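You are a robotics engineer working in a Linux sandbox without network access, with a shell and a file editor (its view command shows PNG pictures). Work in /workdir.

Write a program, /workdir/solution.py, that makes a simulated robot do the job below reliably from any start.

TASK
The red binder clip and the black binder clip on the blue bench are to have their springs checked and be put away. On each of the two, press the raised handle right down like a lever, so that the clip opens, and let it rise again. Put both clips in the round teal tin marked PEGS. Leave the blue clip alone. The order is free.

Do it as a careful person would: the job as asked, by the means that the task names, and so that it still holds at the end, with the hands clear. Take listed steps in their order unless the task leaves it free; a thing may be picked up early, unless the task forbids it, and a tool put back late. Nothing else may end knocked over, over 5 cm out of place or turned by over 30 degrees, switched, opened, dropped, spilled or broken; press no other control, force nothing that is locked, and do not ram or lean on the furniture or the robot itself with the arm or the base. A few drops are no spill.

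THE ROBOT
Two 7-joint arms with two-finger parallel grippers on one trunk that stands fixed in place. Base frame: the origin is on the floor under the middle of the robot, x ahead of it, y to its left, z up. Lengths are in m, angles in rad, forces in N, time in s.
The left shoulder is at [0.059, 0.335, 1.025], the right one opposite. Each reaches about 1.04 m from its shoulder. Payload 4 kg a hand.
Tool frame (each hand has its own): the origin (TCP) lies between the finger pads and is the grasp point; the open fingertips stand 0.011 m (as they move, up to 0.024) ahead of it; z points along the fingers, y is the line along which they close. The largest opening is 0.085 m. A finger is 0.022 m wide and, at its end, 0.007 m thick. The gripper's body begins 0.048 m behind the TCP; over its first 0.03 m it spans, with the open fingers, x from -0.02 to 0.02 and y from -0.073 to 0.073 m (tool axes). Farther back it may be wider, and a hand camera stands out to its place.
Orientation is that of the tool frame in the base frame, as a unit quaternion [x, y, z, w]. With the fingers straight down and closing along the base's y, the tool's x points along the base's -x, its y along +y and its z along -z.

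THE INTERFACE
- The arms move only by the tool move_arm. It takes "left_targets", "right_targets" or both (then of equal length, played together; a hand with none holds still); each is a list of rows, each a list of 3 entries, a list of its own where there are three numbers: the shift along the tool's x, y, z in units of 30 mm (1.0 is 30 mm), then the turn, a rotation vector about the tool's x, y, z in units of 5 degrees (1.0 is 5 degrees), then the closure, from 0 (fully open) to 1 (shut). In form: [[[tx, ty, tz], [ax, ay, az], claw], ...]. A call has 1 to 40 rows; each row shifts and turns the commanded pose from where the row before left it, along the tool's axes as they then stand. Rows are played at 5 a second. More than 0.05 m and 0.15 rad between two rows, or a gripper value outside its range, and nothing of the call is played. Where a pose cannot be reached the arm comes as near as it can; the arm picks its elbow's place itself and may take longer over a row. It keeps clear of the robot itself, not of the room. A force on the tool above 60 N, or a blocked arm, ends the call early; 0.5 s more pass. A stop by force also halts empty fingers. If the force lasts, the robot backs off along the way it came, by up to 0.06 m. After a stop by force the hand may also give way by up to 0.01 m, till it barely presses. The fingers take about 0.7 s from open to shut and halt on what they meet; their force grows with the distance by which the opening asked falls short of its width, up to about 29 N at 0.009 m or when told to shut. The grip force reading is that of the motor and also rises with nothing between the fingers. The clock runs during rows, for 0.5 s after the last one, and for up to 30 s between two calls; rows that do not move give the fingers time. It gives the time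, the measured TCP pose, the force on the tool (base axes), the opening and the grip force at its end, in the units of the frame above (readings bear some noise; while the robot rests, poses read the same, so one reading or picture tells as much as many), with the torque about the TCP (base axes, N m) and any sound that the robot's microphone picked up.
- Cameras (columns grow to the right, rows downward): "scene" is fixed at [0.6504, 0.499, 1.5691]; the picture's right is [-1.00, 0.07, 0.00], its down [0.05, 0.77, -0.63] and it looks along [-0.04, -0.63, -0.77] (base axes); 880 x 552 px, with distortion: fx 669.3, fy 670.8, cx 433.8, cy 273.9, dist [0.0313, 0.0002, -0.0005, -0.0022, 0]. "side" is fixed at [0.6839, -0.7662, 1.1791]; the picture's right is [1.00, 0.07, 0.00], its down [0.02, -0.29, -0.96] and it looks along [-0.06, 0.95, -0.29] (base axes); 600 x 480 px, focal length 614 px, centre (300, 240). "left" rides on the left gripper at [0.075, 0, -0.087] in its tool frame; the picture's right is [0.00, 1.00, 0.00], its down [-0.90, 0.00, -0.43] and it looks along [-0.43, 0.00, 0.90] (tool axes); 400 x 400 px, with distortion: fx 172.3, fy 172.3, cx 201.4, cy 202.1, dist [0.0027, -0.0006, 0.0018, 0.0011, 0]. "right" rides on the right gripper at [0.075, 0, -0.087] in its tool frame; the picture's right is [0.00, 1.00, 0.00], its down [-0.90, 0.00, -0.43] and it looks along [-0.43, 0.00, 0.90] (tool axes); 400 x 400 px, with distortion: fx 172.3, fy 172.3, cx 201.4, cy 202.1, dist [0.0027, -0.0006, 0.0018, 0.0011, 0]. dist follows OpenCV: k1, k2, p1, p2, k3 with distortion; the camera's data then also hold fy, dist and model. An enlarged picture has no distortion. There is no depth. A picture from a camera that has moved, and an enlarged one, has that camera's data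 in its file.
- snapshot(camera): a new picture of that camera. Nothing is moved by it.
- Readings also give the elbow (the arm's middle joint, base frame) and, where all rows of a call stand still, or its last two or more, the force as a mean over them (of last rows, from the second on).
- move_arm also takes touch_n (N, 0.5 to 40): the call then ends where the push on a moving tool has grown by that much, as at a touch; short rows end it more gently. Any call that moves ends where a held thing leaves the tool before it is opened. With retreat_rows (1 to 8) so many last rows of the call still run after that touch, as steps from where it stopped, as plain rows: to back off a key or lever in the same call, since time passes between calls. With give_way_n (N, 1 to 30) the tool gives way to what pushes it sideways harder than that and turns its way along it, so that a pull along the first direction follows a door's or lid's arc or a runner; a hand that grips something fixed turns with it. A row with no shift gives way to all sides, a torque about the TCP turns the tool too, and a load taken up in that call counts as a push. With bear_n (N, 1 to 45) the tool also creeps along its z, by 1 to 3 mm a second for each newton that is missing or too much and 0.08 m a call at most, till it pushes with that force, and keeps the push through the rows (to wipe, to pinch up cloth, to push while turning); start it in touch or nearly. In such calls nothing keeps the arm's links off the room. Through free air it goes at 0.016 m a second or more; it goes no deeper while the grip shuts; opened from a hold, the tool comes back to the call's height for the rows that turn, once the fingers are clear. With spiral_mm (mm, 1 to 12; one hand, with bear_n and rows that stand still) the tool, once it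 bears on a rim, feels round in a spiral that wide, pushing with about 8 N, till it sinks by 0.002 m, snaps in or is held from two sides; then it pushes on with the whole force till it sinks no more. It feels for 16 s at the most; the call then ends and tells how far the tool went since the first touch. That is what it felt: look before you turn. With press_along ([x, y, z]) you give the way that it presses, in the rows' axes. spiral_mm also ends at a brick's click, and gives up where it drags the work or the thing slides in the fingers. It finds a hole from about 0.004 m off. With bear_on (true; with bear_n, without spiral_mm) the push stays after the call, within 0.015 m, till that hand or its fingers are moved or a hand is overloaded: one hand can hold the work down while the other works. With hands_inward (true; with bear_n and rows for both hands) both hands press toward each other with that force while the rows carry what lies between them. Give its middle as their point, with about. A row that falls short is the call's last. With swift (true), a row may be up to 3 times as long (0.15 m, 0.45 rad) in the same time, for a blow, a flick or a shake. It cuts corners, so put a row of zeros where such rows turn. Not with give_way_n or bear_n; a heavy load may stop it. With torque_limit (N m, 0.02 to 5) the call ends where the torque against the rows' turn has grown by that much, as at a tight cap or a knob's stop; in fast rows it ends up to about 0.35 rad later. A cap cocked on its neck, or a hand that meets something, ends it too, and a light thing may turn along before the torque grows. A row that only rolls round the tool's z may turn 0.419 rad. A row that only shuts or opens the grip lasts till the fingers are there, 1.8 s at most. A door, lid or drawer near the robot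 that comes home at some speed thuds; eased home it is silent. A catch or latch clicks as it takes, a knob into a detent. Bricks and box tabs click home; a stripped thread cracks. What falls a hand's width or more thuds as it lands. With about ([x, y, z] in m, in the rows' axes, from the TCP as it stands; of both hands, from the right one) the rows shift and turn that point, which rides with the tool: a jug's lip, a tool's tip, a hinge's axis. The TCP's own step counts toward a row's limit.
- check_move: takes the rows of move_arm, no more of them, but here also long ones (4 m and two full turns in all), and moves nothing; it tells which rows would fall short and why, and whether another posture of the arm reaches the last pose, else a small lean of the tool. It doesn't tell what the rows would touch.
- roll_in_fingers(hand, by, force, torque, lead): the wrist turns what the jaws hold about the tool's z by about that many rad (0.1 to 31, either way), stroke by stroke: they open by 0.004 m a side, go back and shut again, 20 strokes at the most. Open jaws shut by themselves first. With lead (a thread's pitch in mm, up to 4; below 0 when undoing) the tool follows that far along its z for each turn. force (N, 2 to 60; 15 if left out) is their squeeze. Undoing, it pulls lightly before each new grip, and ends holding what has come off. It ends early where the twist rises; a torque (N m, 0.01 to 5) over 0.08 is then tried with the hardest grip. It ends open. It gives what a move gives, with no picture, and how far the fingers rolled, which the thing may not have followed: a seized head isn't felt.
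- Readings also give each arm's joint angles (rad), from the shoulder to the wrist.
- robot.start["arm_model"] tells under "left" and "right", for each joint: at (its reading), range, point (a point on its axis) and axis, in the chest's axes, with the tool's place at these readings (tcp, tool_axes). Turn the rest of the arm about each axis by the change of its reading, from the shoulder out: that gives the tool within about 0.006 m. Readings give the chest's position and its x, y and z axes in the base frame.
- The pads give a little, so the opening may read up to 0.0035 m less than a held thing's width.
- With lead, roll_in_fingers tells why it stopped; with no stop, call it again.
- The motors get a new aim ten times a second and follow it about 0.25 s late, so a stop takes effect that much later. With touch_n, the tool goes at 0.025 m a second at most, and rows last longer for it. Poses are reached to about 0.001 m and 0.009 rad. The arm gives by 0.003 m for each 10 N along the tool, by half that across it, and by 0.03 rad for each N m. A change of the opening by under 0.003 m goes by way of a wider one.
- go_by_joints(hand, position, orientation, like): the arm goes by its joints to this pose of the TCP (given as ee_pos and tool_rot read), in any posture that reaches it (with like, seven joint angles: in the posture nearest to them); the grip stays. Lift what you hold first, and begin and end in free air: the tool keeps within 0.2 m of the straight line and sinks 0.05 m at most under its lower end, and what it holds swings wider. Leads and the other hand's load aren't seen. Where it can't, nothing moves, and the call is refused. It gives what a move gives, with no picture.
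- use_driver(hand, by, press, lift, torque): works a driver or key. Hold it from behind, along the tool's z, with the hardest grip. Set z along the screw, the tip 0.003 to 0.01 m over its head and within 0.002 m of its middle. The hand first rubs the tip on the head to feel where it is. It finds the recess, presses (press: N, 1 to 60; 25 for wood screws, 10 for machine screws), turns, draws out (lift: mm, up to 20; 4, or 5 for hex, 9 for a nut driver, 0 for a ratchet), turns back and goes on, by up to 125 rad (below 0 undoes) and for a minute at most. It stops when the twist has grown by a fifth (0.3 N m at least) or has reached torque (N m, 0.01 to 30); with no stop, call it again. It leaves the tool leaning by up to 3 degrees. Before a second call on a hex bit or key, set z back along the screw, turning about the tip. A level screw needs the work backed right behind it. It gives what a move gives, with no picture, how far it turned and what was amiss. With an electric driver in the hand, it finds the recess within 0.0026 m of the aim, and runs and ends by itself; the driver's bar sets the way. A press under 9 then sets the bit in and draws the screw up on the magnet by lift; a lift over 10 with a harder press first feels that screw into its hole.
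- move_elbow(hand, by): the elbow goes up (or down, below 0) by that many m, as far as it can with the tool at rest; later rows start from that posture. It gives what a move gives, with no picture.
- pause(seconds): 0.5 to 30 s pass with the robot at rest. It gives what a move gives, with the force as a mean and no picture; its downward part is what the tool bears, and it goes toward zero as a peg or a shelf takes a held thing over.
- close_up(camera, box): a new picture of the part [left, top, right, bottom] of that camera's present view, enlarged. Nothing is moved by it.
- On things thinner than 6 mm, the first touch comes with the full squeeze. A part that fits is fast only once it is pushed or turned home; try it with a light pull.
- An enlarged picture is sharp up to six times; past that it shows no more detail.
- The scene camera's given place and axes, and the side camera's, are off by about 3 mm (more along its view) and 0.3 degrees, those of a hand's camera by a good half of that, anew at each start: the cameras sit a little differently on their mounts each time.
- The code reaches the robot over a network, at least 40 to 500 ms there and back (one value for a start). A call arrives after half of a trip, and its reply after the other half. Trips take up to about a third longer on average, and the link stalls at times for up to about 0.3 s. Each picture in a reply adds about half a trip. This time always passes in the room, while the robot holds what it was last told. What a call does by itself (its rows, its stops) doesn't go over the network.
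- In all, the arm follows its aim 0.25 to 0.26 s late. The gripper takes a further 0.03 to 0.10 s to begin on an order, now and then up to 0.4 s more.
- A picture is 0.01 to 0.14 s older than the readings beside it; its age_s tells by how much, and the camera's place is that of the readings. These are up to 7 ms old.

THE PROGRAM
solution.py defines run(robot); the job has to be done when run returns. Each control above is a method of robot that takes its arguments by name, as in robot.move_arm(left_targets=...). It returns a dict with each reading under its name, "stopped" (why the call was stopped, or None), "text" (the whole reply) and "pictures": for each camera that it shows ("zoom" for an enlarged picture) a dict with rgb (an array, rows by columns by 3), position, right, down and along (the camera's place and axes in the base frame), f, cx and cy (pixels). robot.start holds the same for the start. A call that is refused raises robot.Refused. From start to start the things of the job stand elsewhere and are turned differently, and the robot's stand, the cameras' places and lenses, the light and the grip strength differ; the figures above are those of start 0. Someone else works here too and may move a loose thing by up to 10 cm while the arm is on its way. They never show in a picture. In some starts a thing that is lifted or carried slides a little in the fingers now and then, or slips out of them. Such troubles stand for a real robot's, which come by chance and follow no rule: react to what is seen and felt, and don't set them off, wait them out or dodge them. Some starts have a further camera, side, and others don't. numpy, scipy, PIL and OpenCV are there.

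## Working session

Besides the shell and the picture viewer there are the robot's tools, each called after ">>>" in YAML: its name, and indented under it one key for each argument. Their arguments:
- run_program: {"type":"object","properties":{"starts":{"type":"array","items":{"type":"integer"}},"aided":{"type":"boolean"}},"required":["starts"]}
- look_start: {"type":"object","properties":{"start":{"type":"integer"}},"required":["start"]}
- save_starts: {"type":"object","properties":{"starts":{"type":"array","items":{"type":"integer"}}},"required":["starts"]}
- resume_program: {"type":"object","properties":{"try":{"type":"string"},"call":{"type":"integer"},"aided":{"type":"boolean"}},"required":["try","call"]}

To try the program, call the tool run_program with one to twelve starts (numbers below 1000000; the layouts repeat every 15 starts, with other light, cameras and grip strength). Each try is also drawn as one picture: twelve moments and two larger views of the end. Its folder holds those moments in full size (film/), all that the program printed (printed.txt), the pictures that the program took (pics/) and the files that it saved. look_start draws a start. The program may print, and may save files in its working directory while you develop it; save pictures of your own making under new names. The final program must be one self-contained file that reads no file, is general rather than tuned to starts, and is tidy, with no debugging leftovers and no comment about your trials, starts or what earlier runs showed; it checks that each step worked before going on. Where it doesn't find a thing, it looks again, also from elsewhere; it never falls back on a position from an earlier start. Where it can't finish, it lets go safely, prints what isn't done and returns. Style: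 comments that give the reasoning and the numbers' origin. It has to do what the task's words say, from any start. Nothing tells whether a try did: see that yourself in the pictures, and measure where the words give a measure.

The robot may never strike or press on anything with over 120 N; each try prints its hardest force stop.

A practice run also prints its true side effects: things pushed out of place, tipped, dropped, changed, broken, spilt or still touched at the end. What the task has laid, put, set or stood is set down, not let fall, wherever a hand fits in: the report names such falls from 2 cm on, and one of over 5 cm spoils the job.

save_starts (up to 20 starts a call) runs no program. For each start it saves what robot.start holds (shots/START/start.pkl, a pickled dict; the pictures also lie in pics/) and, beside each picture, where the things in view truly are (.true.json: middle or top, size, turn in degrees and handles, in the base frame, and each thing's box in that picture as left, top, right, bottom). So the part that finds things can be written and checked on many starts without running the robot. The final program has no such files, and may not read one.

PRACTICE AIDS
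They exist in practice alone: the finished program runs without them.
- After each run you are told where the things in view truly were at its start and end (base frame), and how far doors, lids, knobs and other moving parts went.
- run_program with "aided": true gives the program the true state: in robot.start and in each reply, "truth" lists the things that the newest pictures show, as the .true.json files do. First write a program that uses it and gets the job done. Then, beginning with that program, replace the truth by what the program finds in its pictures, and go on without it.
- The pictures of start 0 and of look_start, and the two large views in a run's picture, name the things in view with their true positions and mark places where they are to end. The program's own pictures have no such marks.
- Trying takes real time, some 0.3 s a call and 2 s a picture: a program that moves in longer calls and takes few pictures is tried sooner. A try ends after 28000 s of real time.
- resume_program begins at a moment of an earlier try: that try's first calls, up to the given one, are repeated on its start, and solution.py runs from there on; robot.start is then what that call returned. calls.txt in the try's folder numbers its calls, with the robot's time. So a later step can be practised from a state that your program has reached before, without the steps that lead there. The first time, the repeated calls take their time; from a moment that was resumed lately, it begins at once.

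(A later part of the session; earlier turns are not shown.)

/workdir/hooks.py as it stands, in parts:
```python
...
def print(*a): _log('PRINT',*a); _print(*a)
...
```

>>> run_program:
  starts: [30,32,33,34,35,36,38,39,40,41,43,37]
  aided: true

```text
start 30: the program ran to its end; ended at 320 s after 150 calls; force stops 0; side effects: none; picture: runs/014_start30/film.png
truly, at the start (base frame, m): red binder clip handle middle [0.739, 0.174, 0.772], turned to -0.0 degrees (shut 0.0, open 32.0); black binder clip handle middle [0.651, -0.09, 0.772], turned to -0.0 degrees (shut 0.0, open 32.0); binder clip middle [0.734, 0.165, 0.772], turned 149.0 degrees; peg tin middle [0.841, -0.037, 0.786], turned 158.0 degrees; binder clip middle [0.657, -0.098, 0.772], turned -141.0 degrees; blue binder clip handle middle [0.594, -0.001, 0.772], turned to -0.0 degrees (shut 0.0, open 32.0); binder clip middle [0.604, 0.0, 0.772], turned -90.0 degrees; lid middle [0.79, 0.242, 0.923], turned -115.0 degrees; ribbon roll middle [0.662, 0.278, 0.774], turned -90.0 degrees; black fabric weight middle [0.612, 0.34, 0.766], turned -85.0 degrees; nozzle cap middle [0.765, 0.3, 0.898], turned -112.0 degrees; glue nozzle middle [0.765, 0.3, 0.886], turned -112.0 degrees; pin tin lid middle [0.726, 0.369, 0.867], turned to -0.0 degrees (shut 0.0, open 120.0); lining roll middle [0.585, 0.537, 0.895], turned 50.0 degrees; stiffener bottle middle [0.79, 0.242, 0.844], turned -115.0 degrees
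truly, at the end (base frame, m): red binder clip handle middle [0.834, -0.035, 0.782], turned to -0.0 degrees (shut 0.0, open 32.0); black binder clip handle middle [0.867, -0.024, 0.778], turned to -0.0 degrees (shut 0.0, open 32.0); binder clip middle [0.84, -0.033, 0.774], turned -160.0 degrees; peg tin middle [0.842, -0.037, 0.786], turned 158.0 degrees; binder clip middle [0.87, -0.023, 0.768], turned -159.0 degrees; lining roll middle [0.585, 0.537, 0.895], turned 50.0 degrees; pin tin lid middle [0.726, 0.369, 0.867], turned to -0.0 degrees (shut 0.0, open 120.0); black fabric weight middle [0.612, 0.34, 0.766], turned -85.0 degrees; nozzle cap middle [0.765, 0.3, 0.898], turned -112.0 degrees; ribbon roll middle [0.662, 0.278, 0.774], turned -90.0 degrees; glue nozzle middle [0.765, 0.3, 0.886], turned -112.0 degrees; lid middle [0.79, 0.242, 0.923], turned -115.0 degrees; pin tin middle [0.73, 0.368, 0.814], turned -105.0 degrees; lining roll middle [0.562, 0.603, 0.915], turned -20.0 degrees; spare glue bottle middle [0.765, 0.3, 0.818], turned -112.0 degrees; floral fabric piece middle [0.711, -0.423, 0.773]
truly, parts that move: red binder clip handle turns from 0 (shut) to 32 (open) degrees: -0 at the start, -0 to 32 on the way, -0 at the end; black binder clip handle turns from 0 (shut) to 32 (open) degrees: -0 at the start, -0 to 32 on the way, -0 at the end; blue binder clip handle turns from 0 (shut) to 32 (open) degrees: -0 at the start, -0 to -0 on the way, -0 at the end; pin tin lid turns from 0 (shut) to 120 (open) degrees: -0 at the start, -0 to -0 on the way, -0 at the end
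The black clip: spring checked, in the tin.
The red clip: spring checked, in the tin.

start 32: the program ran to its end; ended at 319 s after 148 calls; force stops 0; side effects: none; picture: runs/014_start32/film.png
truly, at the start (base frame, m): red binder clip handle middle [0.83, 0.117, 0.772], turned to -0.0 degrees (shut 0.0, open 32.0); black binder clip handle middle [0.788, -0.069, 0.772], turned to -0.0 degrees (shut 0.0, open 32.0); binder clip middle [0.834, 0.127, 0.772], turned -24.0 degrees; peg tin middle [0.652, -0.109, 0.786], turned 91.0 degrees; binder clip middle [0.779, -0.074, 0.772], turned 116.0 degrees; blue binder clip handle middle [0.594, -0.001, 0.772], turned to -0.0 degrees (shut 0.0, open 32.0); binder clip middle [0.604, -0.001, 0.772], turned -90.0 degrees; floral fabric piece middle [0.711, -0.424, 0.773]; lid middle [0.79, 0.242, 0.923], turned -115.0 degrees; nozzle cap middle [0.765, 0.3, 0.898], turned -112.0 degrees; ribbon roll middle [0.662, 0.278, 0.774], turned -90.0 degrees; glue nozzle middle [0.765, 0.3, 0.886], turned -112.0 degrees; black fabric weight middle [0.612, 0.34, 0.766], turned -85.0 degrees; pin tin lid middle [0.726, 0.369, 0.867], turned to -0.0 degrees (shut 0.0, open 120.0)
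truly, at the end (base frame, m): red binder clip handle middle [0.625, -0.119, 0.778], turned to -0.0 degrees (shut 0.0, open 32.0); black binder clip handle middle [0.67, -0.1, 0.778], turned to -0.0 degrees (shut 0.0, open 32.0); binder clip middle [0.622, -0.12, 0.768], turned 23.0 degrees; peg tin middle [0.651, -0.108, 0.786], turned 91.0 degrees; binder clip middle [0.667, -0.101, 0.768], turned 20.0 degrees; lining roll middle [0.585, 0.537, 0.895], turned 50.0 degrees; pin tin lid middle [0.726, 0.369, 0.867], turned to -0.0 degrees (shut 0.0, open 120.0); black fabric weight middle [0.612, 0.34, 0.766], turned -85.0 degrees; nozzle cap middle [0.765, 0.3, 0.898], turned -112.0 degrees; ribbon roll middle [0.662, 0.278, 0.774], turned -90.0 degrees; glue nozzle middle [0.765, 0.3, 0.886], turned -112.0 degrees; lid middle [0.79, 0.242, 0.923], turned -115.0 degrees; pin tin middle [0.73, 0.368, 0.814], turned -105.0 degrees; spare glue bottle middle [0.765, 0.3, 0.818], turned -112.0 degrees; floral fabric piece middle [0.711, -0.424, 0.773]; stiffener bottle middle [0.79, 0.242, 0.844], turned -115.0 degrees
truly, parts that move: red binder clip handle turns from 0 (shut) to 32 (open) degrees: -0 at the start, -0 to 32 on the way, -0 at the end; black binder clip handle turns from 0 (shut) to 32 (open) degrees: -0 at the start, -0 to 32 on the way, -0 at the end; blue binder clip handle turns from 0 (shut) to 32 (open) degrees: -0 at the start, -0 to -0 on the way, -0 at the end; pin tin lid turns from 0 (shut) to 120 (open) degrees: -0 at the start, -0 to -0 on the way, -0 at the end
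The black clip rests a little off its expected place.
The black clip: spring checked, in the tin.
The red clip: spring checked, in the tin.

start 33: the program ran to its end; ended at 2595 s after 1173 calls; force stops 0; side effects: binder clip was let fall 3 cm into its place; picture: runs/014_start33/film.png
truly, at the start (base frame, m): red binder clip handle middle [0.758, 0.211, 0.772], turned to -0.0 degrees (shut 0.0, open 32.0); black binder clip handle middle [0.766, -0.081, 0.772], turned to -0.0 degrees (shut 0.0, open 32.0); binder clip middle [0.768, 0.21, 0.772], turned -102.0 degrees; peg tin middle [0.982, 0.103, 0.786], turned -77.0 degrees; binder clip middle [0.774, -0.089, 0.772], turned -138.0 degrees; blue binder clip handle middle [0.644, -0.001, 0.772], turned to -0.0 degrees (shut 0.0, open 32.0); binder clip middle [0.654, -0.001, 0.772], turned -90.0 degrees; black fabric weight middle [0.662, 0.34, 0.766], turned -85.0 degrees; lining roll middle [0.635, 0.537, 0.895], turned 50.0 degrees; ribbon roll middle [0.712, 0.278, 0.774], turned -90.0 degrees
truly, at the end (base frame, m): red binder clip handle middle [0.95, 0.117, 0.778], turned to -0.0 degrees (shut 0.0, open 32.0); black binder clip handle middle [1.009, 0.097, 0.778], turned to -0.0 degrees (shut 0.0, open 32.0); binder clip middle [0.952, 0.115, 0.768], turned 127.0 degrees; peg tin middle [0.982, 0.103, 0.786], turned -77.0 degrees; binder clip middle [1.012, 0.096, 0.768], turned 168.0 degrees; lining roll middle [0.635, 0.537, 0.895], turned 50.0 degrees; black fabric weight middle [0.662, 0.34, 0.766], turned -85.0 degrees; pin tin lid middle [0.776, 0.369, 0.867], turned to -0.0 degrees (shut 0.0, open 120.0); ribbon roll middle [0.712, 0.278, 0.774],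 turned -90.0 degrees; nozzle cap middle [0.815, 0.3, 0.898], turned -112.0 degrees; lining roll middle [0.612, 0.603, 0.915], turned -20.0 degrees; glue nozzle middle [0.815, 0.3, 0.886], turned -112.0 degrees; lid middle [0.84, 0.242, 0.923], turned -115.0 degrees; pin tin middle [0.78, 0.368, 0.814], turned -105.0 degrees; spare glue bottle middle [0.815, 0.3, 0.818], turned -112.0 degrees; floral fabric piece middle [0.761, -0.424, 0.773]
truly, parts that move: red binder clip handle turns from 0 (shut) to 32 (open) degrees: -0 at the start, -0 to 32 on the way, -0 at the end; black binder clip handle turns from 0 (shut) to 32 (open) degrees: -0 at the start, -0 to 32 on the way, -0 at the end; blue binder clip handle turns from 0 (shut) to 32 (open) degrees: -0 at the start, -0 to -0 on the way, -0 at the end; pin tin lid turns from 0 (shut) to 120 (open) degrees: -0 at the start, -0 to -0 on the way, -0 at the end; small spray bottle trigger turns from 0 (shut) to 20 (open) degrees: -0 at the start, -0 to -0 on the way, -0 at the end
The black clip rests a little off its expected place.
The red clip rests a little off its expected place.
The hand was held up on its way.
The hand was held up on its way.
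The hand was held up on its way.
The hand was held up on its way.
The hand was held up on its way.
The hand was held up on its way.
The hand was held up on its way.
The hand was held up on its way.
The hand was held up on its way.
The hand was held up on its way.
The hand was held up on its way.
The hand was held up on its way.
The black clip: spring checked, in the tin.
The red clip: spring checked, NOT seen in the tin.

start 34: the program ran to its end; ended at 316 s after 148 calls; force stops 0; side effects: none; picture: runs/014_start34/film.png
truly, at the start (base frame, m): red binder clip handle middle [0.708, 0.0, 0.772], turned to -0.0 degrees (shut 0.0, open 32.0); black binder clip handle middle [0.668, -0.148, 0.772], turned to -0.0 degrees (shut 0.0, open 32.0); binder clip middle [0.705, 0.01, 0.772], turned 12.0 degrees; peg tin middle [0.848, -0.016, 0.786], turned 171.0 degrees; binder clip middle [0.659, -0.153, 0.772], turned 115.0 degrees; black fabric weight middle [0.612, 0.29, 0.766], turned -85.0 degrees; ribbon roll middle [0.662, 0.228, 0.774], turned -90.0 degrees; nozzle cap middle [0.765, 0.25, 0.898], turned -112.0 degrees; lid middle [0.79, 0.192, 0.923], turned -115.0 degrees; blue binder clip handle middle [0.594, -0.051, 0.772], turned to -0.0 degrees (shut 0.0, open 32.0); pin tin lid middle [0.726, 0.319, 0.867], turned to -0.0 degrees (shut 0.0, open 120.0); binder clip middle [0.604, -0.051, 0.772], turned -90.0 degrees; glue nozzle middle [0.765, 0.25, 0.886], turned -112.0 degrees; lining roll middle [0.585, 0.487, 0.895], turned 50.0 degrees; floral fabric piece middle [0.711, -0.474, 0.773]; pin tin middle [0.73, 0.318, 0.814], turned -105.0 degrees
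truly, at the end (base frame, m): red binder clip handle middle [0.831, -0.002, 0.779], turned to -0.0 degrees (shut 0.0, open 32.0); black binder clip handle middle [0.869, -0.007, 0.778], turned to -0.0 degrees (shut 0.0, open 32.0); binder clip middle [0.829, -0.004, 0.769], turned 27.0 degrees; peg tin middle [0.848, -0.016, 0.786], turned 171.0 degrees; binder clip middle [0.866, -0.008, 0.768], turned 22.0 degrees; lining roll middle [0.585, 0.487, 0.895], turned 50.0 degrees; pin tin lid middle [0.726, 0.319, 0.867], turned to -0.0 degrees (shut 0.0, open 120.0); lining roll middle [0.562, 0.553, 0.915], turned -20.0 degrees; black fabric weight middle [0.612, 0.29, 0.766], turned -85.0 degrees; nozzle cap middle [0.765, 0.25, 0.898], turned -112.0 degrees; glue nozzle middle [0.765, 0.25, 0.886], turned -112.0 degrees; ribbon roll middle [0.662, 0.228, 0.774], turned -90.0 degrees; pin tin middle [0.73, 0.318, 0.814], turned -105.0 degrees; lid middle [0.79, 0.192, 0.923], turned -115.0 degrees; spare glue bottle middle [0.765, 0.25, 0.818], turned -112.0 degrees; stiffener bottle middle [0.79, 0.192, 0.844], turned -115.0 degrees
truly, parts that move: red binder clip handle turns from 0 (shut) to 32 (open) degrees: -0 at the start, -0 to 32 on the way, -0 at the end; black binder clip handle turns from 0 (shut) to 32 (open) degrees: -0 at the start, -0 to 32 on the way, -0 at the end; blue binder clip handle turns from 0 (shut) to 32 (open) degrees: -0 at the start, -0 to -0 on the way, -0 at the end; pin tin lid turns from 0 (shut) to 120 (open) degrees: -0 at the start, -0 to -0 on the way, -0 at the end
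The black clip: spring checked, in the tin.
The red clip: spring checked, in the tin.

start 35: the program ran to its end; ended at 296 s after 146 calls; force stops 0; side effects: none; picture: runs/014_start35/film.png
truly, at the start (base frame, m): red binder clip handle middle [0.707, 0.094, 0.772], turned to -0.0 degrees (shut 0.0, open 32.0); black binder clip handle middle [0.715, -0.032, 0.772], turned to -0.0 degrees (shut 0.0, open 32.0); binder clip middle [0.711, 0.084, 0.772], turned -162.0 degrees; peg tin middle [0.856, -0.074, 0.786], turned 149.0 degrees; binder clip middle [0.725, -0.035, 0.772], turned -106.0 degrees; blue binder clip handle middle [0.644, -0.001, 0.772], turned to -0.0 degrees (shut 0.0, open 32.0); binder clip middle [0.654, 0.0, 0.772], turned -90.0 degrees; black fabric weight middle [0.662, 0.34, 0.766], turned -85.0 degrees
truly, at the end (base frame, m): red binder clip handle middle [0.838, -0.079, 0.785], turned to -0.0 degrees (shut 0.0, open 32.0); black binder clip handle middle [0.879, -0.066, 0.778], turned to -0.0 degrees (shut 0.0, open 32.0); binder clip middle [0.847, -0.076, 0.779], turned -162.0 degrees; peg tin middle [0.856, -0.074, 0.786], turned 149.0 degrees; binder clip middle [0.877, -0.067, 0.768], turned 18.0 degrees; lining roll middle [0.635, 0.537, 0.895], turned 50.0 degrees; black fabric weight middle [0.662, 0.34, 0.766], turned -85.0 degrees; pin tin lid middle [0.776, 0.369, 0.867], turned to -0.0 degrees (shut 0.0, open 120.0); ribbon roll middle [0.712, 0.278, 0.774], turned -90.0 degrees; lining roll middle [0.612, 0.603, 0.915], turned -20.0 degrees; glue nozzle middle [0.815, 0.3, 0.886], turned -112.0 degrees; lid middle [0.84, 0.242, 0.923], turned -115.0 degrees; pin tin middle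 [0.78, 0.368, 0.814], turned -105.0 degrees; spare glue bottle middle [0.815, 0.3, 0.818], turned -112.0 degrees; floral fabric piece middle [0.761, -0.423, 0.773]; stiffener bottle middle [0.84, 0.242, 0.844], turned -115.0 degrees
truly, parts that move: red binder clip handle turns from 0 (shut) to 32 (open) degrees: -0 at the start, -0 to 32 on the way, -0 at the end; black binder clip handle turns from 0 (shut) to 32 (open) degrees: -0 at the start, -0 to 32 on the way, -0 at the end; blue binder clip handle turns from 0 (shut) to 32 (open) degrees: -0 at the start, -0 to -0 on the way, -0 at the end; pin tin lid turns from 0 (shut) to 120 (open) degrees: -0 at the start, -0 to -0 on the way, -0 at the end
The black clip: spring checked, in the tin.
The red clip: spring checked, in the tin.

start 36: the program ran to its end; ended at 308 s after 147 calls; force stops 0; side effects: none; picture: runs/014_start36/film.png
truly, at the start (base frame, m): red binder clip handle middle [0.814, 0.144, 0.772], turned to -0.0 degrees (shut 0.0, open 32.0); black binder clip handle middle [0.727, -0.136, 0.772], turned to -0.0 degrees (shut 0.0, open 32.0); binder clip middle [0.804, 0.148, 0.772], turned 66.0 degrees; peg tin middle [0.827, -0.02, 0.786], turned 59.0 degrees; binder clip middle [0.737, -0.139, 0.772], turned -104.0 degrees; blue binder clip handle middle [0.644, -0.001, 0.772], turned to -0.0 degrees (shut 0.0, open 32.0); binder clip middle [0.654, -0.001, 0.772], turned -90.0 degrees; black fabric weight middle [0.662, 0.34, 0.766], turned -85.0 degrees; ribbon roll middle [0.712, 0.278, 0.774], turned -90.0 degrees; lid middle [0.84, 0.242, 0.923], turned -115.0 degrees; nozzle cap middle [0.815, 0.3, 0.898], turned -112.0 degrees; glue nozzle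 middle [0.815, 0.3, 0.886], turned -112.0 degrees; floral fabric piece middle [0.761, -0.424, 0.773]; pin tin lid middle [0.776, 0.369, 0.867], turned to -0.0 degrees (shut 0.0, open 120.0)
truly, at the end (base frame, m): red binder clip handle middle [0.807, -0.012, 0.785], turned to -0.0 degrees (shut 0.0, open 32.0); black binder clip handle middle [0.846, -0.008, 0.778], turned to -0.0 degrees (shut 0.0, open 32.0); binder clip middle [0.815, -0.015, 0.78], turned 147.0 degrees; peg tin middle [0.827, -0.02, 0.786], turned 59.0 degrees; binder clip middle [0.844, -0.009, 0.768], turned 22.0 degrees; lining roll middle [0.635, 0.537, 0.895], turned 50.0 degrees; black fabric weight middle [0.662, 0.34, 0.766], turned -85.0 degrees; pin tin lid middle [0.776, 0.369, 0.867], turned to -0.0 degrees (shut 0.0, open 120.0); ribbon roll middle [0.712, 0.278, 0.774], turned -90.0 degrees; nozzle cap middle [0.815, 0.3, 0.898], turned -112.0 degrees; lining roll middle [0.612, 0.603, 0.915], turned -20.0 degrees; glue nozzle middle [0.815, 0.3, 0.886], turned -112.0 degrees; lid middle [0.84, 0.242, 0.923], turned -115.0 degrees; pin tin middle [0.78, 0.368, 0.814], turned -105.0 degrees; spare glue bottle middle [0.815, 0.3, 0.818], turned -112.0 degrees; floral fabric piece middle [0.761, -0.424, 0.773]
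truly, parts that move: red binder clip handle turns from 0 (shut) to 32 (open) degrees: -0 at the start, -0 to 32 on the way, -0 at the end; black binder clip handle turns from 0 (shut) to 32 (open) degrees: -0 at the start, -0 to 32 on the way, -0 at the end; blue binder clip handle turns from 0 (shut) to 32 (open) degrees: -0 at the start, -0 to -0 on the way, -0 at the end; pin tin lid turns from 0 (shut) to 120 (open) degrees: -0 at the start, -0 to -0 on the way, -0 at the end
The red clip rests a little off its expected place.
The black clip: spring checked, in the tin.
The red clip: spring checked, in the tin.

start 38: the program ran to its end; ended at 281 s after 144 calls; force stops 0; side effects: none; picture: runs/014_start38/film.png
truly, at the start (base frame, m): red binder clip handle middle [0.708, 0.145, 0.772], turned to -0.0 degrees (shut 0.0, open 32.0); black binder clip handle middle [0.717, -0.117, 0.772], turned to -0.0 degrees (shut 0.0, open 32.0); binder clip middle [0.714, 0.153, 0.772], turned -35.0 degrees; peg tin middle [0.848, -0.042, 0.786], turned -101.0 degrees; binder clip middle [0.71, -0.125, 0.772], turned 137.0 degrees; black fabric weight middle [0.662, 0.34, 0.766], turned -85.0 degrees; ribbon roll middle [0.712, 0.278, 0.774], turned -90.0 degrees; nozzle cap middle [0.815, 0.3, 0.898], turned -112.0 degrees; lining roll middle [0.635, 0.537, 0.895], turned 50.0 degrees; pin tin lid middle [0.776, 0.369, 0.867], turned to -0.0 degrees (shut 0.0, open 120.0); lid middle [0.84, 0.242, 0.923], turned -115.0 degrees; glue nozzle middle [0.815, 0.3, 0.886], turned -112.0 degrees; pin tin middle [0.78, 0.368, 0.814], turned -105.0 degrees; blue binder clip handle middle [0.644, -0.001, 0.772], turned to -0.0 degrees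 (shut 0.0, open 32.0); lining roll middle [0.612, 0.603, 0.915], turned -20.0 degrees; binder clip middle [0.654, 0.0, 0.772], turned -90.0 degrees
truly, at the end (base frame, m): red binder clip handle middle [0.829, -0.046, 0.778], turned to -0.0 degrees (shut 0.0, open 32.0); black binder clip handle middle [0.876, -0.03, 0.778], turned to -0.0 degrees (shut 0.0, open 32.0); binder clip middle [0.826, -0.047, 0.768], turned 20.0 degrees; peg tin middle [0.848, -0.042, 0.786], turned -101.0 degrees; binder clip middle [0.873, -0.031, 0.768], turned 21.0 degrees; lining roll middle [0.635, 0.537, 0.895], turned 50.0 degrees; black fabric weight middle [0.662, 0.34, 0.766], turned -85.0 degrees; pin tin lid middle [0.776, 0.369, 0.867], turned to -0.0 degrees (shut 0.0, open 120.0); ribbon roll middle [0.712, 0.278, 0.774], turned -90.0 degrees; nozzle cap middle [0.815, 0.3, 0.898], turned -112.0 degrees; lining roll middle [0.612, 0.603, 0.915], turned -20.0 degrees; glue nozzle middle [0.815, 0.3, 0.886], turned -112.0 degrees; lid middle [0.84, 0.242, 0.923], turned -115.0 degrees; pin tin middle [0.78, 0.368, 0.814], turned -105.0 degrees; spare glue bottle middle [0.815, 0.3, 0.818], turned -112.0 degrees; floral fabric piece middle [0.761, -0.423, 0.773]
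truly, parts that move: red binder clip handle turns from 0 (shut) to 32 (open) degrees: -0 at the start, -0 to 32 on the way, -0 at the end; black binder clip handle turns from 0 (shut) to 32 (open) degrees: -0 at the start, -0 to 32 on the way, -0 at the end; pin tin lid turns from 0 (shut) to 120 (open) degrees: -0 at the start, -0 to -0 on the way, -0 at the end; blue binder clip handle turns from 0 (shut) to 32 (open) degrees: -0 at the start, -0 to -0 on the way, -0 at the end
The black clip rests a little off its expected place.
The black clip: spring checked, in the tin.
The red clip: spring checked, in the tin.

start 39: the program ran to its end; ended at 286 s after 151 calls; force stops 0; side effects: none; picture: runs/014_start39/film.png
truly, at the start (base frame, m): red binder clip handle middle [0.825, 0.127, 0.772], turned to -0.0 degrees (shut 0.0, open 32.0); black binder clip handle middle [0.759, -0.082, 0.772], turned to -0.0 degrees (shut 0.0, open 32.0); binder clip middle [0.835, 0.124, 0.772], turned -112.0 degrees; peg tin middle [0.871, -0.04, 0.786], turned -173.0 degrees; binder clip middle [0.75, -0.088, 0.772], turned 121.0 degrees; blue binder clip handle middle [0.594, -0.001, 0.772], turned to -0.0 degrees (shut 0.0, open 32.0); binder clip middle [0.604, -0.001, 0.772], turned -90.0 degrees; black fabric weight middle [0.612, 0.34, 0.766], turned -85.0 degrees; ribbon roll middle [0.662, 0.278, 0.774], turned -90.0 degrees; lid middle [0.79, 0.242, 0.923], turned -115.0 degrees; nozzle cap middle [0.765, 0.3, 0.898], turned -112.0 degrees; pin tin lid middle [0.726, 0.369, 0.867], turned to -0.0 degrees (shut 0.0, open 120.0); glue nozzle middle [0.765, 0.3, 0.886], turned -112.0 degrees; lining roll middle [0.585, 0.537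, 0.895], turned 50.0 degrees; pin tin middle [0.73, 0.368, 0.814], turned -105.0 degrees; stiffener bottle middle [0.79, 0.242, 0.844], turned -115.0 degrees
truly, at the end (base frame, m): red binder clip handle middle [0.858, -0.046, 0.785], turned to -0.0 degrees (shut 0.0, open 32.0); black binder clip handle middle [0.897, -0.03, 0.778], turned to -0.0 degrees (shut 0.0, open 32.0); binder clip middle [0.867, -0.043, 0.78], turned -161.0 degrees; peg tin middle [0.871, -0.04, 0.786], turned -173.0 degrees; binder clip middle [0.894, -0.031, 0.768], turned 20.0 degrees; lining roll middle [0.585, 0.537, 0.895], turned 50.0 degrees; pin tin lid middle [0.726, 0.369, 0.867], turned to -0.0 degrees (shut 0.0, open 120.0); black fabric weight middle [0.612, 0.34, 0.766], turned -85.0 degrees; nozzle cap middle [0.765, 0.3, 0.898], turned -112.0 degrees; ribbon roll middle [0.662, 0.278, 0.774], turned -90.0 degrees; glue nozzle middle [0.765, 0.3, 0.886], turned -112.0 degrees; lid middle [0.79, 0.242, 0.923], turned -115.0 degrees; pin tin middle [0.73, 0.368, 0.814], turned -105.0 degrees; lining roll middle [0.562, 0.603, 0.915], turned -20.0 degrees; spare glue bottle middle [0.765, 0.3, 0.818], turned -112.0 degrees; floral fabric piece middle [0.711, -0.424, 0.773]
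truly, parts that move: red binder clip handle turns from 0 (shut) to 32 (open) degrees: -0 at the start, -0 to 32 on the way, -0 at the end; black binder clip handle turns from 0 (shut) to 32 (open) degrees: -0 at the start, -0 to 32 on the way, -0 at the end; blue binder clip handle turns from 0 (shut) to 32 (open) degrees: -0 at the start, -0 to -0 on the way, -0 at the end; pin tin lid turns from 0 (shut) to 120 (open) degrees: -0 at the start, -0 to -0 on the way, -0 at the end
The black clip rests a little off its expected place.
The black clip: spring checked, in the tin.
The red clip: spring checked, in the tin.

start 40: the program ran to its end; ended at 310 s after 147 calls; force stops 0; side effects: none; picture: runs/014_start40/film.png
truly, at the start (base frame, m): red binder clip handle middle [0.773, 0.163, 0.772], turned to -0.0 degrees (shut 0.0, open 32.0); black binder clip handle middle [0.74, -0.103, 0.772], turned to -0.0 degrees (shut 0.0, open 32.0); binder clip middle [0.779, 0.154, 0.772], turned -151.0 degrees; peg tin middle [0.916, 0.096, 0.786], turned 156.0 degrees; binder clip middle [0.733, -0.096, 0.772], turned 41.0 degrees; blue binder clip handle middle [0.644, -0.001, 0.772], turned to -0.0 degrees (shut 0.0, open 32.0); binder clip middle [0.654, 0.0, 0.772], turned -90.0 degrees; black fabric weight middle [0.662, 0.34, 0.766], turned -85.0 degrees; ribbon roll middle [0.712, 0.278, 0.774], turned -90.0 degrees
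truly, at the end (base frame, m): red binder clip handle middle [0.904, 0.101, 0.785], turned to -0.0 degrees (shut 0.0, open 32.0); black binder clip handle middle [0.944, 0.088, 0.778], turned to -0.0 degrees (shut 0.0, open 32.0); binder clip middle [0.913, 0.098, 0.78], turned 164.0 degrees; peg tin middle [0.916, 0.096, 0.786], turned 156.0 degrees; binder clip middle [0.941, 0.089, 0.768], turned -16.0 degrees; lining roll middle [0.635, 0.537, 0.895], turned 50.0 degrees; black fabric weight middle [0.662, 0.34, 0.766], turned -85.0 degrees; pin tin lid middle [0.776, 0.369, 0.867], turned to -0.0 degrees (shut 0.0, open 120.0); ribbon roll middle [0.712, 0.278, 0.774], turned -90.0 degrees; nozzle cap middle [0.815, 0.3, 0.898], turned -112.0 degrees; lining roll middle [0.612, 0.603, 0.915], turned -20.0 degrees; glue nozzle middle [0.815, 0.3, 0.886], turned -112.0 degrees; lid middle [0.84, 0.242, 0.923], turned -115.0 degrees; pin tin middle [0.78, 0.368, 0.814], turned -105.0 degrees; spare glue bottle middle [0.815, 0.3, 0.818], turned -112.0 degrees; floral fabric piece middle [0.761, -0.423, 0.773]
truly, parts that move: red binder clip handle turns from 0 (shut) to 32 (open) degrees: -0 at the start, -0 to 32 on the way, -0 at the end; black binder clip handle turns from 0 (shut) to 32 (open) degrees: -0 at the start, -0 to 32 on the way, -0 at the end; blue binder clip handle turns from 0 (shut) to 32 (open) degrees: -0 at the start, -0 to -0 on the way, -0 at the end; pin tin lid turns from 0 (shut) to 120 (open) degrees: -0 at the start, -0 to -0 on the way, -0 at the end
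The black clip: spring checked, in the tin.
The red clip: spring checked, in the tin.

start 41: the program ran to its end; ended at 307 s after 143 calls; force stops 0; side effects: none; picture: runs/014_start41/film.png
truly, at the start (base frame, m): red binder clip handle middle [0.711, 0.25, 0.772], turned to -0.0 degrees (shut 0.0, open 32.0); black binder clip handle middle [0.734, -0.091, 0.772], turned to -0.0 degrees (shut 0.0, open 32.0); binder clip middle [0.721, 0.249, 0.772], turned -96.0 degrees; peg tin middle [0.815, 0.024, 0.786], turned -78.0 degrees; binder clip middle [0.724, -0.091, 0.772], turned 87.0 degrees; blue binder clip handle middle [0.644, 0.049, 0.772], turned to -0.0 degrees (shut 0.0, open 32.0); binder clip middle [0.654, 0.049, 0.772], turned -90.0 degrees; ribbon roll middle [0.712, 0.328, 0.774], turned -90.0 degrees; lid middle [0.84, 0.292, 0.923], turned -115.0 degrees; black fabric weight middle [0.662, 0.39, 0.766], turned -85.0 degrees; nozzle cap middle [0.815, 0.35, 0.898], turned -112.0 degrees; glue nozzle middle [0.815, 0.35, 0.886], turned -112.0 degrees; pin tin lid middle [0.776, 0.419, 0.867], turned to -0.0 degrees (shut 0.0, open 120.0); stiffener bottle middle [0.84, 0.292, 0.844], turned -115.0 degrees; spare glue bottle middle [0.815, 0.35, 0.818], turned -112.0 degrees; pin tin middle [0.78, 0.418, 0.814], turned -105.0 degrees
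truly, at the end (base frame, m): red binder clip handle middle [0.798, 0.031, 0.785], turned to -0.0 degrees (shut 0.0, open 32.0); black binder clip handle middle [0.836, 0.015, 0.778], turned to -0.0 degrees (shut 0.0, open 32.0); binder clip middle [0.806, 0.028, 0.78], turned 157.0 degrees; peg tin middle [0.815, 0.024, 0.786], turned -78.0 degrees; binder clip middle [0.834, 0.017, 0.768], turned -22.0 degrees; black fabric weight middle [0.662, 0.39, 0.766], turned -85.0 degrees; ribbon roll middle [0.712, 0.328, 0.774], turned -90.0 degrees; pin tin lid middle [0.776, 0.419, 0.867], turned to -0.0 degrees (shut 0.0, open 120.0); nozzle cap middle [0.815, 0.35, 0.898], turned -112.0 degrees; lining roll middle [0.635, 0.587, 0.895], turned 50.0 degrees; glue nozzle middle [0.815, 0.35, 0.886], turned -112.0 degrees; lid middle [0.84, 0.292, 0.923], turned -115.0 degrees; floral fabric piece middle [0.761, -0.374, 0.773]; pin tin middle [0.78, 0.418, 0.814], turned -105.0 degrees; blue binder clip handle middle [0.644, 0.049, 0.772], turned to -0.0 degrees (shut 0.0, open 32.0); spare glue bottle middle [0.815, 0.35, 0.818], turned -112.0 degrees
truly, parts that move: red binder clip handle turns from 0 (shut) to 32 (open) degrees: -0 at the start, -0 to 32 on the way, -0 at the end; black binder clip handle turns from 0 (shut) to 32 (open) degrees: -0 at the start, -0 to 32 on the way, -0 at the end; blue binder clip handle turns from 0 (shut) to 32 (open) degrees: -0 at the start, -0 to -0 on the way, -0 at the end; pin tin lid turns from 0 (shut) to 120 (open) degrees: -0 at the start, -0 to -0 on the way, -0 at the end
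The black clip: spring checked, in the tin.
The red clip: spring checked, in the tin.

start 43: the program ran to its end; ended at 267 s after 148 calls; force stops 0; side effects: none; picture: runs/014_start43/film.png
truly, at the start (base frame, m): red binder clip handle middle [0.689, -0.027, 0.772], turned to -0.0 degrees (shut 0.0, open 32.0); black binder clip handle middle [0.694, -0.192, 0.772], turned to -0.0 degrees (shut 0.0, open 32.0); binder clip middle [0.681, -0.021, 0.772], turned 54.0 degrees; peg tin middle [0.85, -0.138, 0.786], turned 96.0 degrees; binder clip middle [0.704, -0.195, 0.772], turned -112.0 degrees; blue binder clip handle middle [0.594, -0.051, 0.772], turned to -0.0 degrees (shut 0.0, open 32.0); lid middle [0.79, 0.192, 0.923], turned -115.0 degrees; binder clip middle [0.604, -0.051, 0.772], turned -90.0 degrees; nozzle cap middle [0.765, 0.25, 0.898], turned -112.0 degrees; ribbon roll middle [0.662, 0.228, 0.774], turned -90.0 degrees; black fabric weight middle [0.612, 0.29, 0.766], turned -85.0 degrees; glue nozzle middle [0.765, 0.25, 0.886], turned -112.0 degrees; pin tin lid middle [0.726, 0.319, 0.867], turned to -0.0 degrees (shut 0.0, open 120.0); stiffener bottle middle [0.79, 0.192, 0.844], turned -115.0 degrees; lining roll middle [0.585, 0.487, 0.895], turned 50.0 degrees; spare glue bottle middle [0.765, 0.25, 0.818], turned -112.0 degrees
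truly, at the end (base frame, m): red binder clip handle middle [0.837, -0.142, 0.79], turned to -0.0 degrees (shut 0.0, open 32.0); black binder clip handle middle [0.873, -0.133, 0.778], turned to -0.0 degrees (shut 0.0, open 32.0); binder clip middle [0.841, -0.141, 0.78], turned 13.0 degrees; peg tin middle [0.85, -0.138, 0.786], turned 96.0 degrees; binder clip middle [0.87, -0.134, 0.768], turned 15.0 degrees; lining roll middle [0.585, 0.487, 0.895], turned 50.0 degrees; pin tin lid middle [0.726, 0.319, 0.867], turned to -0.0 degrees (shut 0.0, open 120.0); lining roll middle [0.562, 0.553, 0.915], turned -20.0 degrees; black fabric weight middle [0.612, 0.29, 0.766], turned -85.0 degrees; nozzle cap middle [0.765, 0.25, 0.898], turned -112.0 degrees; glue nozzle middle [0.765, 0.25, 0.886], turned -112.0 degrees; ribbon roll middle [0.662, 0.228, 0.774], turned -90.0 degrees; pin tin middle [0.73, 0.318, 0.814], turned -105.0 degrees; lid middle [0.79, 0.192, 0.923], turned -115.0 degrees; spare glue bottle middle [0.765, 0.25, 0.818], turned -112.0 degrees; stiffener bottle middle [0.79, 0.192, 0.844], turned -115.0 degrees
truly, parts that move: red binder clip handle turns from 0 (shut) to 32 (open) degrees: -0 at the start, -0 to 32 on the way, -0 at the end; black binder clip handle turns from 0 (shut) to 32 (open) degrees: -0 at the start, -0 to 32 on the way, -0 at the end; blue binder clip handle turns from 0 (shut) to 32 (open) degrees: -0 at the start, -0 to -0 on the way, -0 at the end; pin tin lid turns from 0 (shut) to 120 (open) degrees: -0 at the start, -0 to -0 on the way, -0 at the end
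The black clip rests a little off its expected place.
The black clip rests a little off its expected place.
The black clip: spring checked, in the tin.
The red clip: spring checked, in the tin.

start 37: the program ran to its end; ended at 317 s after 147 calls; force stops 0; side effects: none; picture: runs/014_start37/film.png
truly, at the start (base frame, m): red binder clip handle middle [0.782, 0.24, 0.772], turned to -0.0 degrees (shut 0.0, open 32.0); black binder clip handle middle [0.671, -0.053, 0.772], turned to -0.0 degrees (shut 0.0, open 32.0); binder clip middle [0.778, 0.23, 0.772], turned 155.0 degrees; peg tin middle [0.723, 0.079, 0.786], turned 103.0 degrees; binder clip middle [0.677, -0.045, 0.772], turned -38.0 degrees; blue binder clip handle middle [0.594, 0.049, 0.772], turned to -0.0 degrees (shut 0.0, open 32.0); binder clip middle [0.604, 0.049, 0.772], turned -90.0 degrees; lid middle [0.79, 0.292, 0.923], turned -115.0 degrees; ribbon roll middle [0.662, 0.328, 0.774], turned -90.0 degrees; nozzle cap middle [0.765, 0.35, 0.898], turned -112.0 degrees; black fabric weight middle [0.612, 0.39, 0.766], turned -85.0 degrees
truly, at the end (base frame, m): red binder clip handle middle [0.706, 0.061, 0.778], turned to -0.0 degrees (shut 0.0, open 32.0); black binder clip handle middle [0.741, 0.086, 0.778], turned to -0.0 degrees (shut 0.0, open 32.0); binder clip middle [0.704, 0.059, 0.768], turned 39.0 degrees; peg tin middle [0.724, 0.074, 0.786], turned 103.0 degrees; binder clip middle [0.739, 0.084, 0.768], turned 32.0 degrees; nozzle cap middle [0.765, 0.35, 0.898], turned -112.0 degrees; black fabric weight middle [0.612, 0.39, 0.766], turned -85.0 degrees; pin tin lid middle [0.726, 0.419, 0.867], turned to -0.0 degrees (shut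 0.0, open 120.0); ribbon roll middle [0.662, 0.328, 0.774], turned -90.0 degrees; lid middle [0.79, 0.292, 0.923], turned -115.0 degrees; glue nozzle middle [0.765, 0.35, 0.886], turned -112.0 degrees; lining roll middle [0.585, 0.587, 0.895], turned 50.0 degrees; pin tin middle [0.73, 0.418, 0.814], turned -105.0 degrees; floral fabric piece middle [0.711, -0.374, 0.773]; spare glue bottle middle [0.765, 0.35, 0.818], turned -112.0 degrees; stiffener bottle middle [0.79, 0.292, 0.844], turned -115.0 degrees
truly, parts that move: red binder clip handle turns from 0 (shut) to 32 (open) degrees: -0 at the start, -0 to 32 on the way, -0 at the end; black binder clip handle turns from 0 (shut) to 32 (open) degrees: -0 at the start, -0 to 32 on the way, -0 at the end; blue binder clip handle turns from 0 (shut) to 32 (open) degrees: -0 at the start, -0 to -0 on the way, -0 at the end; pin tin lid turns from 0 (shut) to 120 (open) degrees: -0 at the start, -0 to -0 on the way, -0 at the end
The red clip rests a little off its expected place.
The black clip: spring checked, in the tin.
The red clip: spring checked, in the tin.
```

```bash
cd /workdir; sed -n '/>> stow (red/,$p' runs/014_start33/log.txt | head -34 | cut -c1-200; echo ......; grep -n "held up" -B3 runs/014_start33/log.txt | sed -n 1,8p | cut -c1-200; echo; grep -n -m1 "" runs/014_start33/calls.txt; sed -n 156,166p runs/014_start33/calls.txt | cut -c1-330; echo; sed -n '/>> stow (black/,/patch/p;/>> stow (red/,$p' runs/014_start37/log.txt | grep -v fit_clip | cut -c1-190
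```

```text
>> stow (red opt(1.0 left [0.7041 0.1567 0.7859 tw-61 ln-5,9]))
     #132 l 14 [0.7103 0.1447 0.8542 tw-61 ln-5,9] w38.2 F0  
     #133 zoom  clip[0.708, 0.155, 0.764] y119 t90 tin[0.982, 0.103] clip[1.01, 0.098, 0.768] y167 t90 clip[0.654, -0.001, 0.772] y-90 t0
   fit_clip () = (0.6895 lying(0.7020,0.1630,119) 0.5484 0.0136) 0.6s
     #134 l 9 [0.7056 0.1564 0.8140 tw-61 ln-5,8] w38.2 F1 {'touch_n': 3} 
     #135 l 1 [0.7064 0.1551 0.8138 tw-61 ln-5,9] w38.2 F1  
     #136 l 10 [0.7046 0.1595 0.7864 tw-61 ln-5,9] w38.2 F1 {'touch_n': 3} 
   lower ([0.7038 0.1597 0.7859 tw-61 ln-5,9]) = 0.00059 0.0s
     #137 l 3 [0.7045 0.1595 0.7862 tw-61 ln-5,9] w25.2 F1  
     #138 l 3 [0.7044 0.1570 0.8066 tw-61 ln-5,9] w25.2 F1  
     #139 l 20 [0.9390 0.1160 0.8579 tw-14 ln47,-11] w24.9 F1  
   find_tin () = ([0.982 0.104] 0.6677) 0.1s
     #142 l 9 [0.9676 0.1070 0.8314 tw-14 ln47,-12] w24.9 F0 {'touch_n': 3} 
     #143 l 10 [0.9890 0.1025 0.8136 tw-14 ln46,-12] w24.9 F1 {'touch_n': 3} 
   lower ([0.9884 0.1024 0.8123 tw-14 ln47,-12]) = 0.00042 0.0s
     #144 l 3 [0.9890 0.1025 0.8135 tw-14 ln46,-12] w34.3 F1  
     #145 l 11 [0.9394 0.1157 0.8611 tw-14 ln46,-12] w34.3 F1  
     #146 l 3 [0.9390 0.1156 0.8607 tw-14 ln46,-12] w38.2 F1  
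   find_tin () = ([0.982 0.102] 0.5973) 0.1s
     #149 zoom  clip[0.952, 0.115, 0.768] y127 t90 tin[0.982, 0.103] clip[1.012, 0.096, 0.768] y168 t90 clip[0.654, -0.001, 0.772] y-90 t0
   patch_in_tin () = 0.00008 0.0s
     #152 zoom  clip[0.952, 0.115, 0.768] y127 t90 tin[0.982, 0.103] clip[1.012, 0.096, 0.768] y168 t90 clip[0.654, -0.001, 0.772] y-90 t0
   patch_in_tin () = 0.00004 0.0s
     #154 zoom  clip[0.952, 0.115, 0.768] y127 t90 tin[0.982, 0.103] clip[1.012, 0.096, 0.768] y168 t90 clip[0.654, -0.001, 0.772] y-90 t0
   patch_in_tin () = 0.00003 0.0s
>> survey ()
   find_tin () = ([0.982 0.104] 0.8731) 1.0s
     #192 zoom  clip[0.952, 0.115, 0.768] y127 t90 tin[0.982, 0.103] clip[1.012, 0.096, 0.768] y168 t90 clip[0.654, -0.001, 0.772] y-90 t0
   fit_clip () = (0.6727 standing(0.6483,-0.0066,-90) -0.2316 0.1981) 0.8s
     #194 zoom  clip[0.952, 0.115, 0.768] y127 t90 tin[0.982, 0.103] clip[1.012, 0.096, 0.768] y168 t90
   fit_clip () = (0.4553 standing(0.5847,0.3494,-167) -0.0367 0.0545) 0.8s
PRINT The hand was held up on its way.
   find_tin () = ([0.982 0.104] 0.7208) 0.1s
     #200 zoom  clip[0.952, 0.115, 0.768] y127 t90 tin[0.982, 0.103] clip[1.012, 0.096, 0.768] y168 t90 clip[0.654, -0.001, 0.772] y-90 t0
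......
145-   fit_clip () = (0.6727 standing(0.6483,-0.0066,-90) -0.2316 0.1981) 0.8s
146-     #194 zoom  clip[0.952, 0.115, 0.768] y127 t90 tin[0.982, 0.103] clip[1.012, 0.096, 0.768] y168 t90
147-   fit_clip () = (0.4553 standing(0.5847,0.3494,-167) -0.0367 0.0545) 0.8s
148:PRINT The hand was held up on its way.
--
217-   fit_clip () = (0.6788 standing(0.6476,-0.0063,-92) -0.2043 0.1973) 0.8s
218-     #385 zoom  clip[0.952, 0.115, 0.768] y127 t90 tin[0.982, 0.103] clip[1.012, 0.096, 0.768] y168 t90
219-   fit_clip () = (0.4635 standing(0.5851,0.3495,-167) -0.0373 0.0526) 0.9s

1:1 4.5 s go_by_joints
156 348.7 s snapshot
157 351.2 s move_arm
158 351.5 s snapshot
159 354.6 s move_arm
160 355.0 s snapshot
161 357.9 s move_arm
162 358.3 s snapshot
163 361.1 s move_arm
164 361.5 s snapshot
165 363.9 s move_arm
166 364.2 s snapshot

>> stow (black opt(0.5 right [0.6668 -0.0603 0.7861 tw30 ln17,10]))
     #79 r 10 [0.6466 -0.0728 0.8533 tw30 ln17,10] w37.9 F2  
     #80 zoom  clip[0.778, 0.23, 0.772] y155 t0 tin[0.723, 0.079] clip[0.671, -0.062, 0.764] y30 t90 clip[0.604, 0.049, 0.772] y-90 t0
     #81 r 9 [0.6630 -0.0667 0.8113 tw30 ln18,10] w37.9 F1 {'touch_n': 3} 
     #82 r 9 [0.6709 -0.0627 0.7861 tw30 ln17,10] w37.9 F1 {'touch_n': 3} 
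   lower ([0.6713 -0.0623 0.7861 tw30 ln17,10]) = 0.00022 0.0s
     #83 r 3 [0.6707 -0.0625 0.7864 tw30 ln17,10] w25.0 F1  
     #84 r 3 [0.6653 -0.0652 0.8043 tw30 ln17,10] w25.0 F1  
     #85 r 13 [0.7160 0.0748 0.8552 tw32 ln18,12] w25.0 F1  
   find_tin () = ([0.722 0.08 ] 0.6308) 0.1s
     #88 r 9 [0.7281 0.0825 0.8191 tw32 ln18,11] w25.0 F1 {'touch_n': 3} 
     #89 r 1 [0.7289 0.0829 0.8159 tw32 ln17,11] w25.0 F1  
     #90 r 10 [0.7373 0.0883 0.7906 tw32 ln18,11] w25.0 F2 {'touch_n': 3} 
   lower ([0.7372 0.0883 0.7902 tw32 ln18,11]) = 0.00033 0.0s
     #91 r 3 [0.7376 0.0887 0.7894 tw32 ln18,11] w34.4 F2  
     #92 r 11 [0.7157 0.0745 0.8561 tw32 ln18,11] w34.4 F1  
     #93 r 3 [0.7159 0.0743 0.8556 tw32 ln18,11] w38.5 F1  
   find_tin () = ([0.724 0.076] 0.5388) 0.1s
     #97 zoom  clip[0.778, 0.23, 0.772] y155 t0 tin[0.724, 0.074] clip[0.739, 0.084, 0.768] y32 t90 clip[0.604, 0.049, 0.772] y-90 t0
   patch_in_tin () = 0.00058 0.0s
>> stow (red opt(1.6 left [0.6363 0.2088 0.7858 tw136 ln7,-7]))
     #129 l 16 [0.6275 0.2172 0.8544 tw135 ln7,-7] w38.0 F1  
     #130 zoom  clip[0.644, 0.201, 0.764] y135 t90 tin[0.724, 0.074] clip[0.739, 0.084, 0.768] y32 t90 clip[0.604, 0.049, 0.772] y-90 t0
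     #131 l 9 [0.6359 0.2116 0.8121 tw135 ln7,-7] w38.0 F1 {'touch_n': 3} 
     #132 l 1 [0.6346 0.2119 0.8139 tw136 ln7,-7] w38.0 F0  
     #133 l 10 [0.6385 0.2089 0.7853 tw135 ln7,-7] w38.0 F1 {'touch_n': 3} 
   lower ([0.6384 0.2083 0.7858 tw135 ln7,-7]) = -0.00040 0.0s
     #134 l 3 [0.6386 0.2090 0.7854 tw135 ln7,-7] w25.3 F1  
     #135 l 3 [0.6362 0.2107 0.8058 tw135 ln7,-7] w25.3 F1  
     #136 l 19 [0.7018 0.0623 0.8710 tw39 ln3,-1] w25.3 F0  
   find_tin () = ([0.724 0.076] 0.6801) 0.1s
     #139 l 9 [0.7062 0.0612 0.8278 tw39 ln3,-1] w25.3 F0 {'touch_n': 3} 
     #140 l 10 [0.7065 0.0615 0.8011 tw39 ln3,-1] w25.3 F0 {'touch_n': 3} 
   lower ([0.7068 0.0609 0.8005 tw39 ln3,-1]) = 0.00059 0.0s
     #141 l 3 [0.7063 0.0614 0.8009 tw39 ln3,-1] w34.5 F1  
     #142 l 11 [0.7032 0.0625 0.8717 tw39 ln3,-1] w34.5 F0  
     #143 l 3 [0.7033 0.0625 0.8718 tw39 ln3,-0] w38.6 F1  
   find_tin () = ([0.724 0.076] 0.5627) 0.1s
     #146 zoom  clip[0.704, 0.059, 0.768] y39 t90 tin[0.724, 0.074] clip[0.739, 0.084, 0.768] y32 t90 clip[0.604, 0.049, 0.772] y-90 t0
   patch_in_tin () = 0.00036 0.0s
PRINT The black clip: spring checked, in the tin.
PRINT The red clip: spring checked, in the tin.
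```

```bash
cd /workdir; cat > st.py <<'E'
import sys,re,glob
for d in sorted(glob.glob('/workdir/runs/%s_start*'%sys.argv[1])):
    L=open(d+'/log.txt').read()
    fits=re.findall(r'fit_clip \(\) = \((\S+) (\w+)\(\S+ (\S+) (\S+)\)',L)
    sc=[float(f[0]) for f in fits]
    red=[float(f[2]) for f in fits if float(f[2])>0.12]; dark=[(float(f[2]),float(f[3])) for f in fits if float(f[2])<=0.12]
    tin=[float(x) for x in re.findall(r'find_tin \(\) = \(\[.*?\] (\S+)\)',L)]
    short=[round(1000*float(x)) for x in re.findall(r'lower .* = (\S+) ',L)]
    print(d.split('/')[-1],'fit',min(sc),'red>=%.2f'%min(red or [9]),'dark red<=%.2f'%max(x[0] for x in dark),'blue',sorted(round(x[1],2) for x in dark)[-3:],'tin %.2f'%min(tin),'lv',re.findall(r'calibrate \(\) = (\S+)',L),'patch',[round(1e6*float(x)) for x in re.findall(r'patch_in_tin \(\) = (\S+)',L)][:4],'short',[s for s in short if abs(s)>2])
E
python3 st.py 014
```

```text
014_start30 fit 0.5457 red>=0.40 dark red<=-0.05 blue [0.07, 0.08, 0.21] tin 0.59 lv ['0.7605'] patch [30, 110, 470] short [3]
014_start32 fit 0.6603 red>=0.37 dark red<=-0.12 blue [0.05, 0.07, 0.21] tin 0.27 lv ['0.7606'] patch [690, 410] short []
014_start33 fit 0.0813 red>=0.43 dark red<=0.00 blue [0.21, 0.21, 0.27] tin 0.59 lv ['0.7586', '0.7591'] patch [380, 80, 40, 30] short []
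014_start34 fit 0.6578 red>=0.44 dark red<=-0.14 blue [0.05, 0.05, 0.2] tin 0.52 lv ['0.7619', '0.7617', '0.7616'] patch [700, 410] short []
014_start35 fit 0.6282 red>=0.38 dark red<=-0.14 blue [0.05, 0.06, 0.2] tin 0.53 lv ['0.7602'] patch [590, 300] short []
014_start36 fit 0.6257 red>=0.44 dark red<=-0.11 blue [0.07, 0.08, 0.15] tin 0.51 lv ['0.7586', '0.7590', '0.7590'] patch [810, 270] short []
014_start37 fit 0.661 red>=0.47 dark red<=-0.13 blue [0.05, 0.06, 0.21] tin 0.54 lv ['0.7585', '0.7589', '0.7590'] patch [580, 360] short []
014_start38 fit 0.6336 red>=0.48 dark red<=-0.06 blue [0.05, 0.05, 0.18] tin 0.51 lv ['0.7623', '0.7620', '0.7620'] patch [490, 450] short []
014_start39 fit 0.5169 red>=0.13 dark red<=-0.06 blue [0.06, 0.07, 0.2] tin 0.59 lv ['0.7601'] patch [430, 390] short []
014_start40 fit 0.6743 red>=0.46 dark red<=-0.08 blue [0.05, 0.06, 0.18] tin 0.51 lv ['0.7608'] patch [590, 290] short []
014_start41 fit 0.6697 red>=0.40 dark red<=-0.16 blue [0.05, 0.06, 0.2] tin 0.56 lv ['0.7615', '0.7609', '0.7609'] patch [650, 300] short [3]
014_start43 fit 0.6089 red>=0.46 dark red<=-0.11 blue [0.07, 0.07, 0.19] tin 0.50 lv ['0.7595'] patch [1000, 680] short []
```

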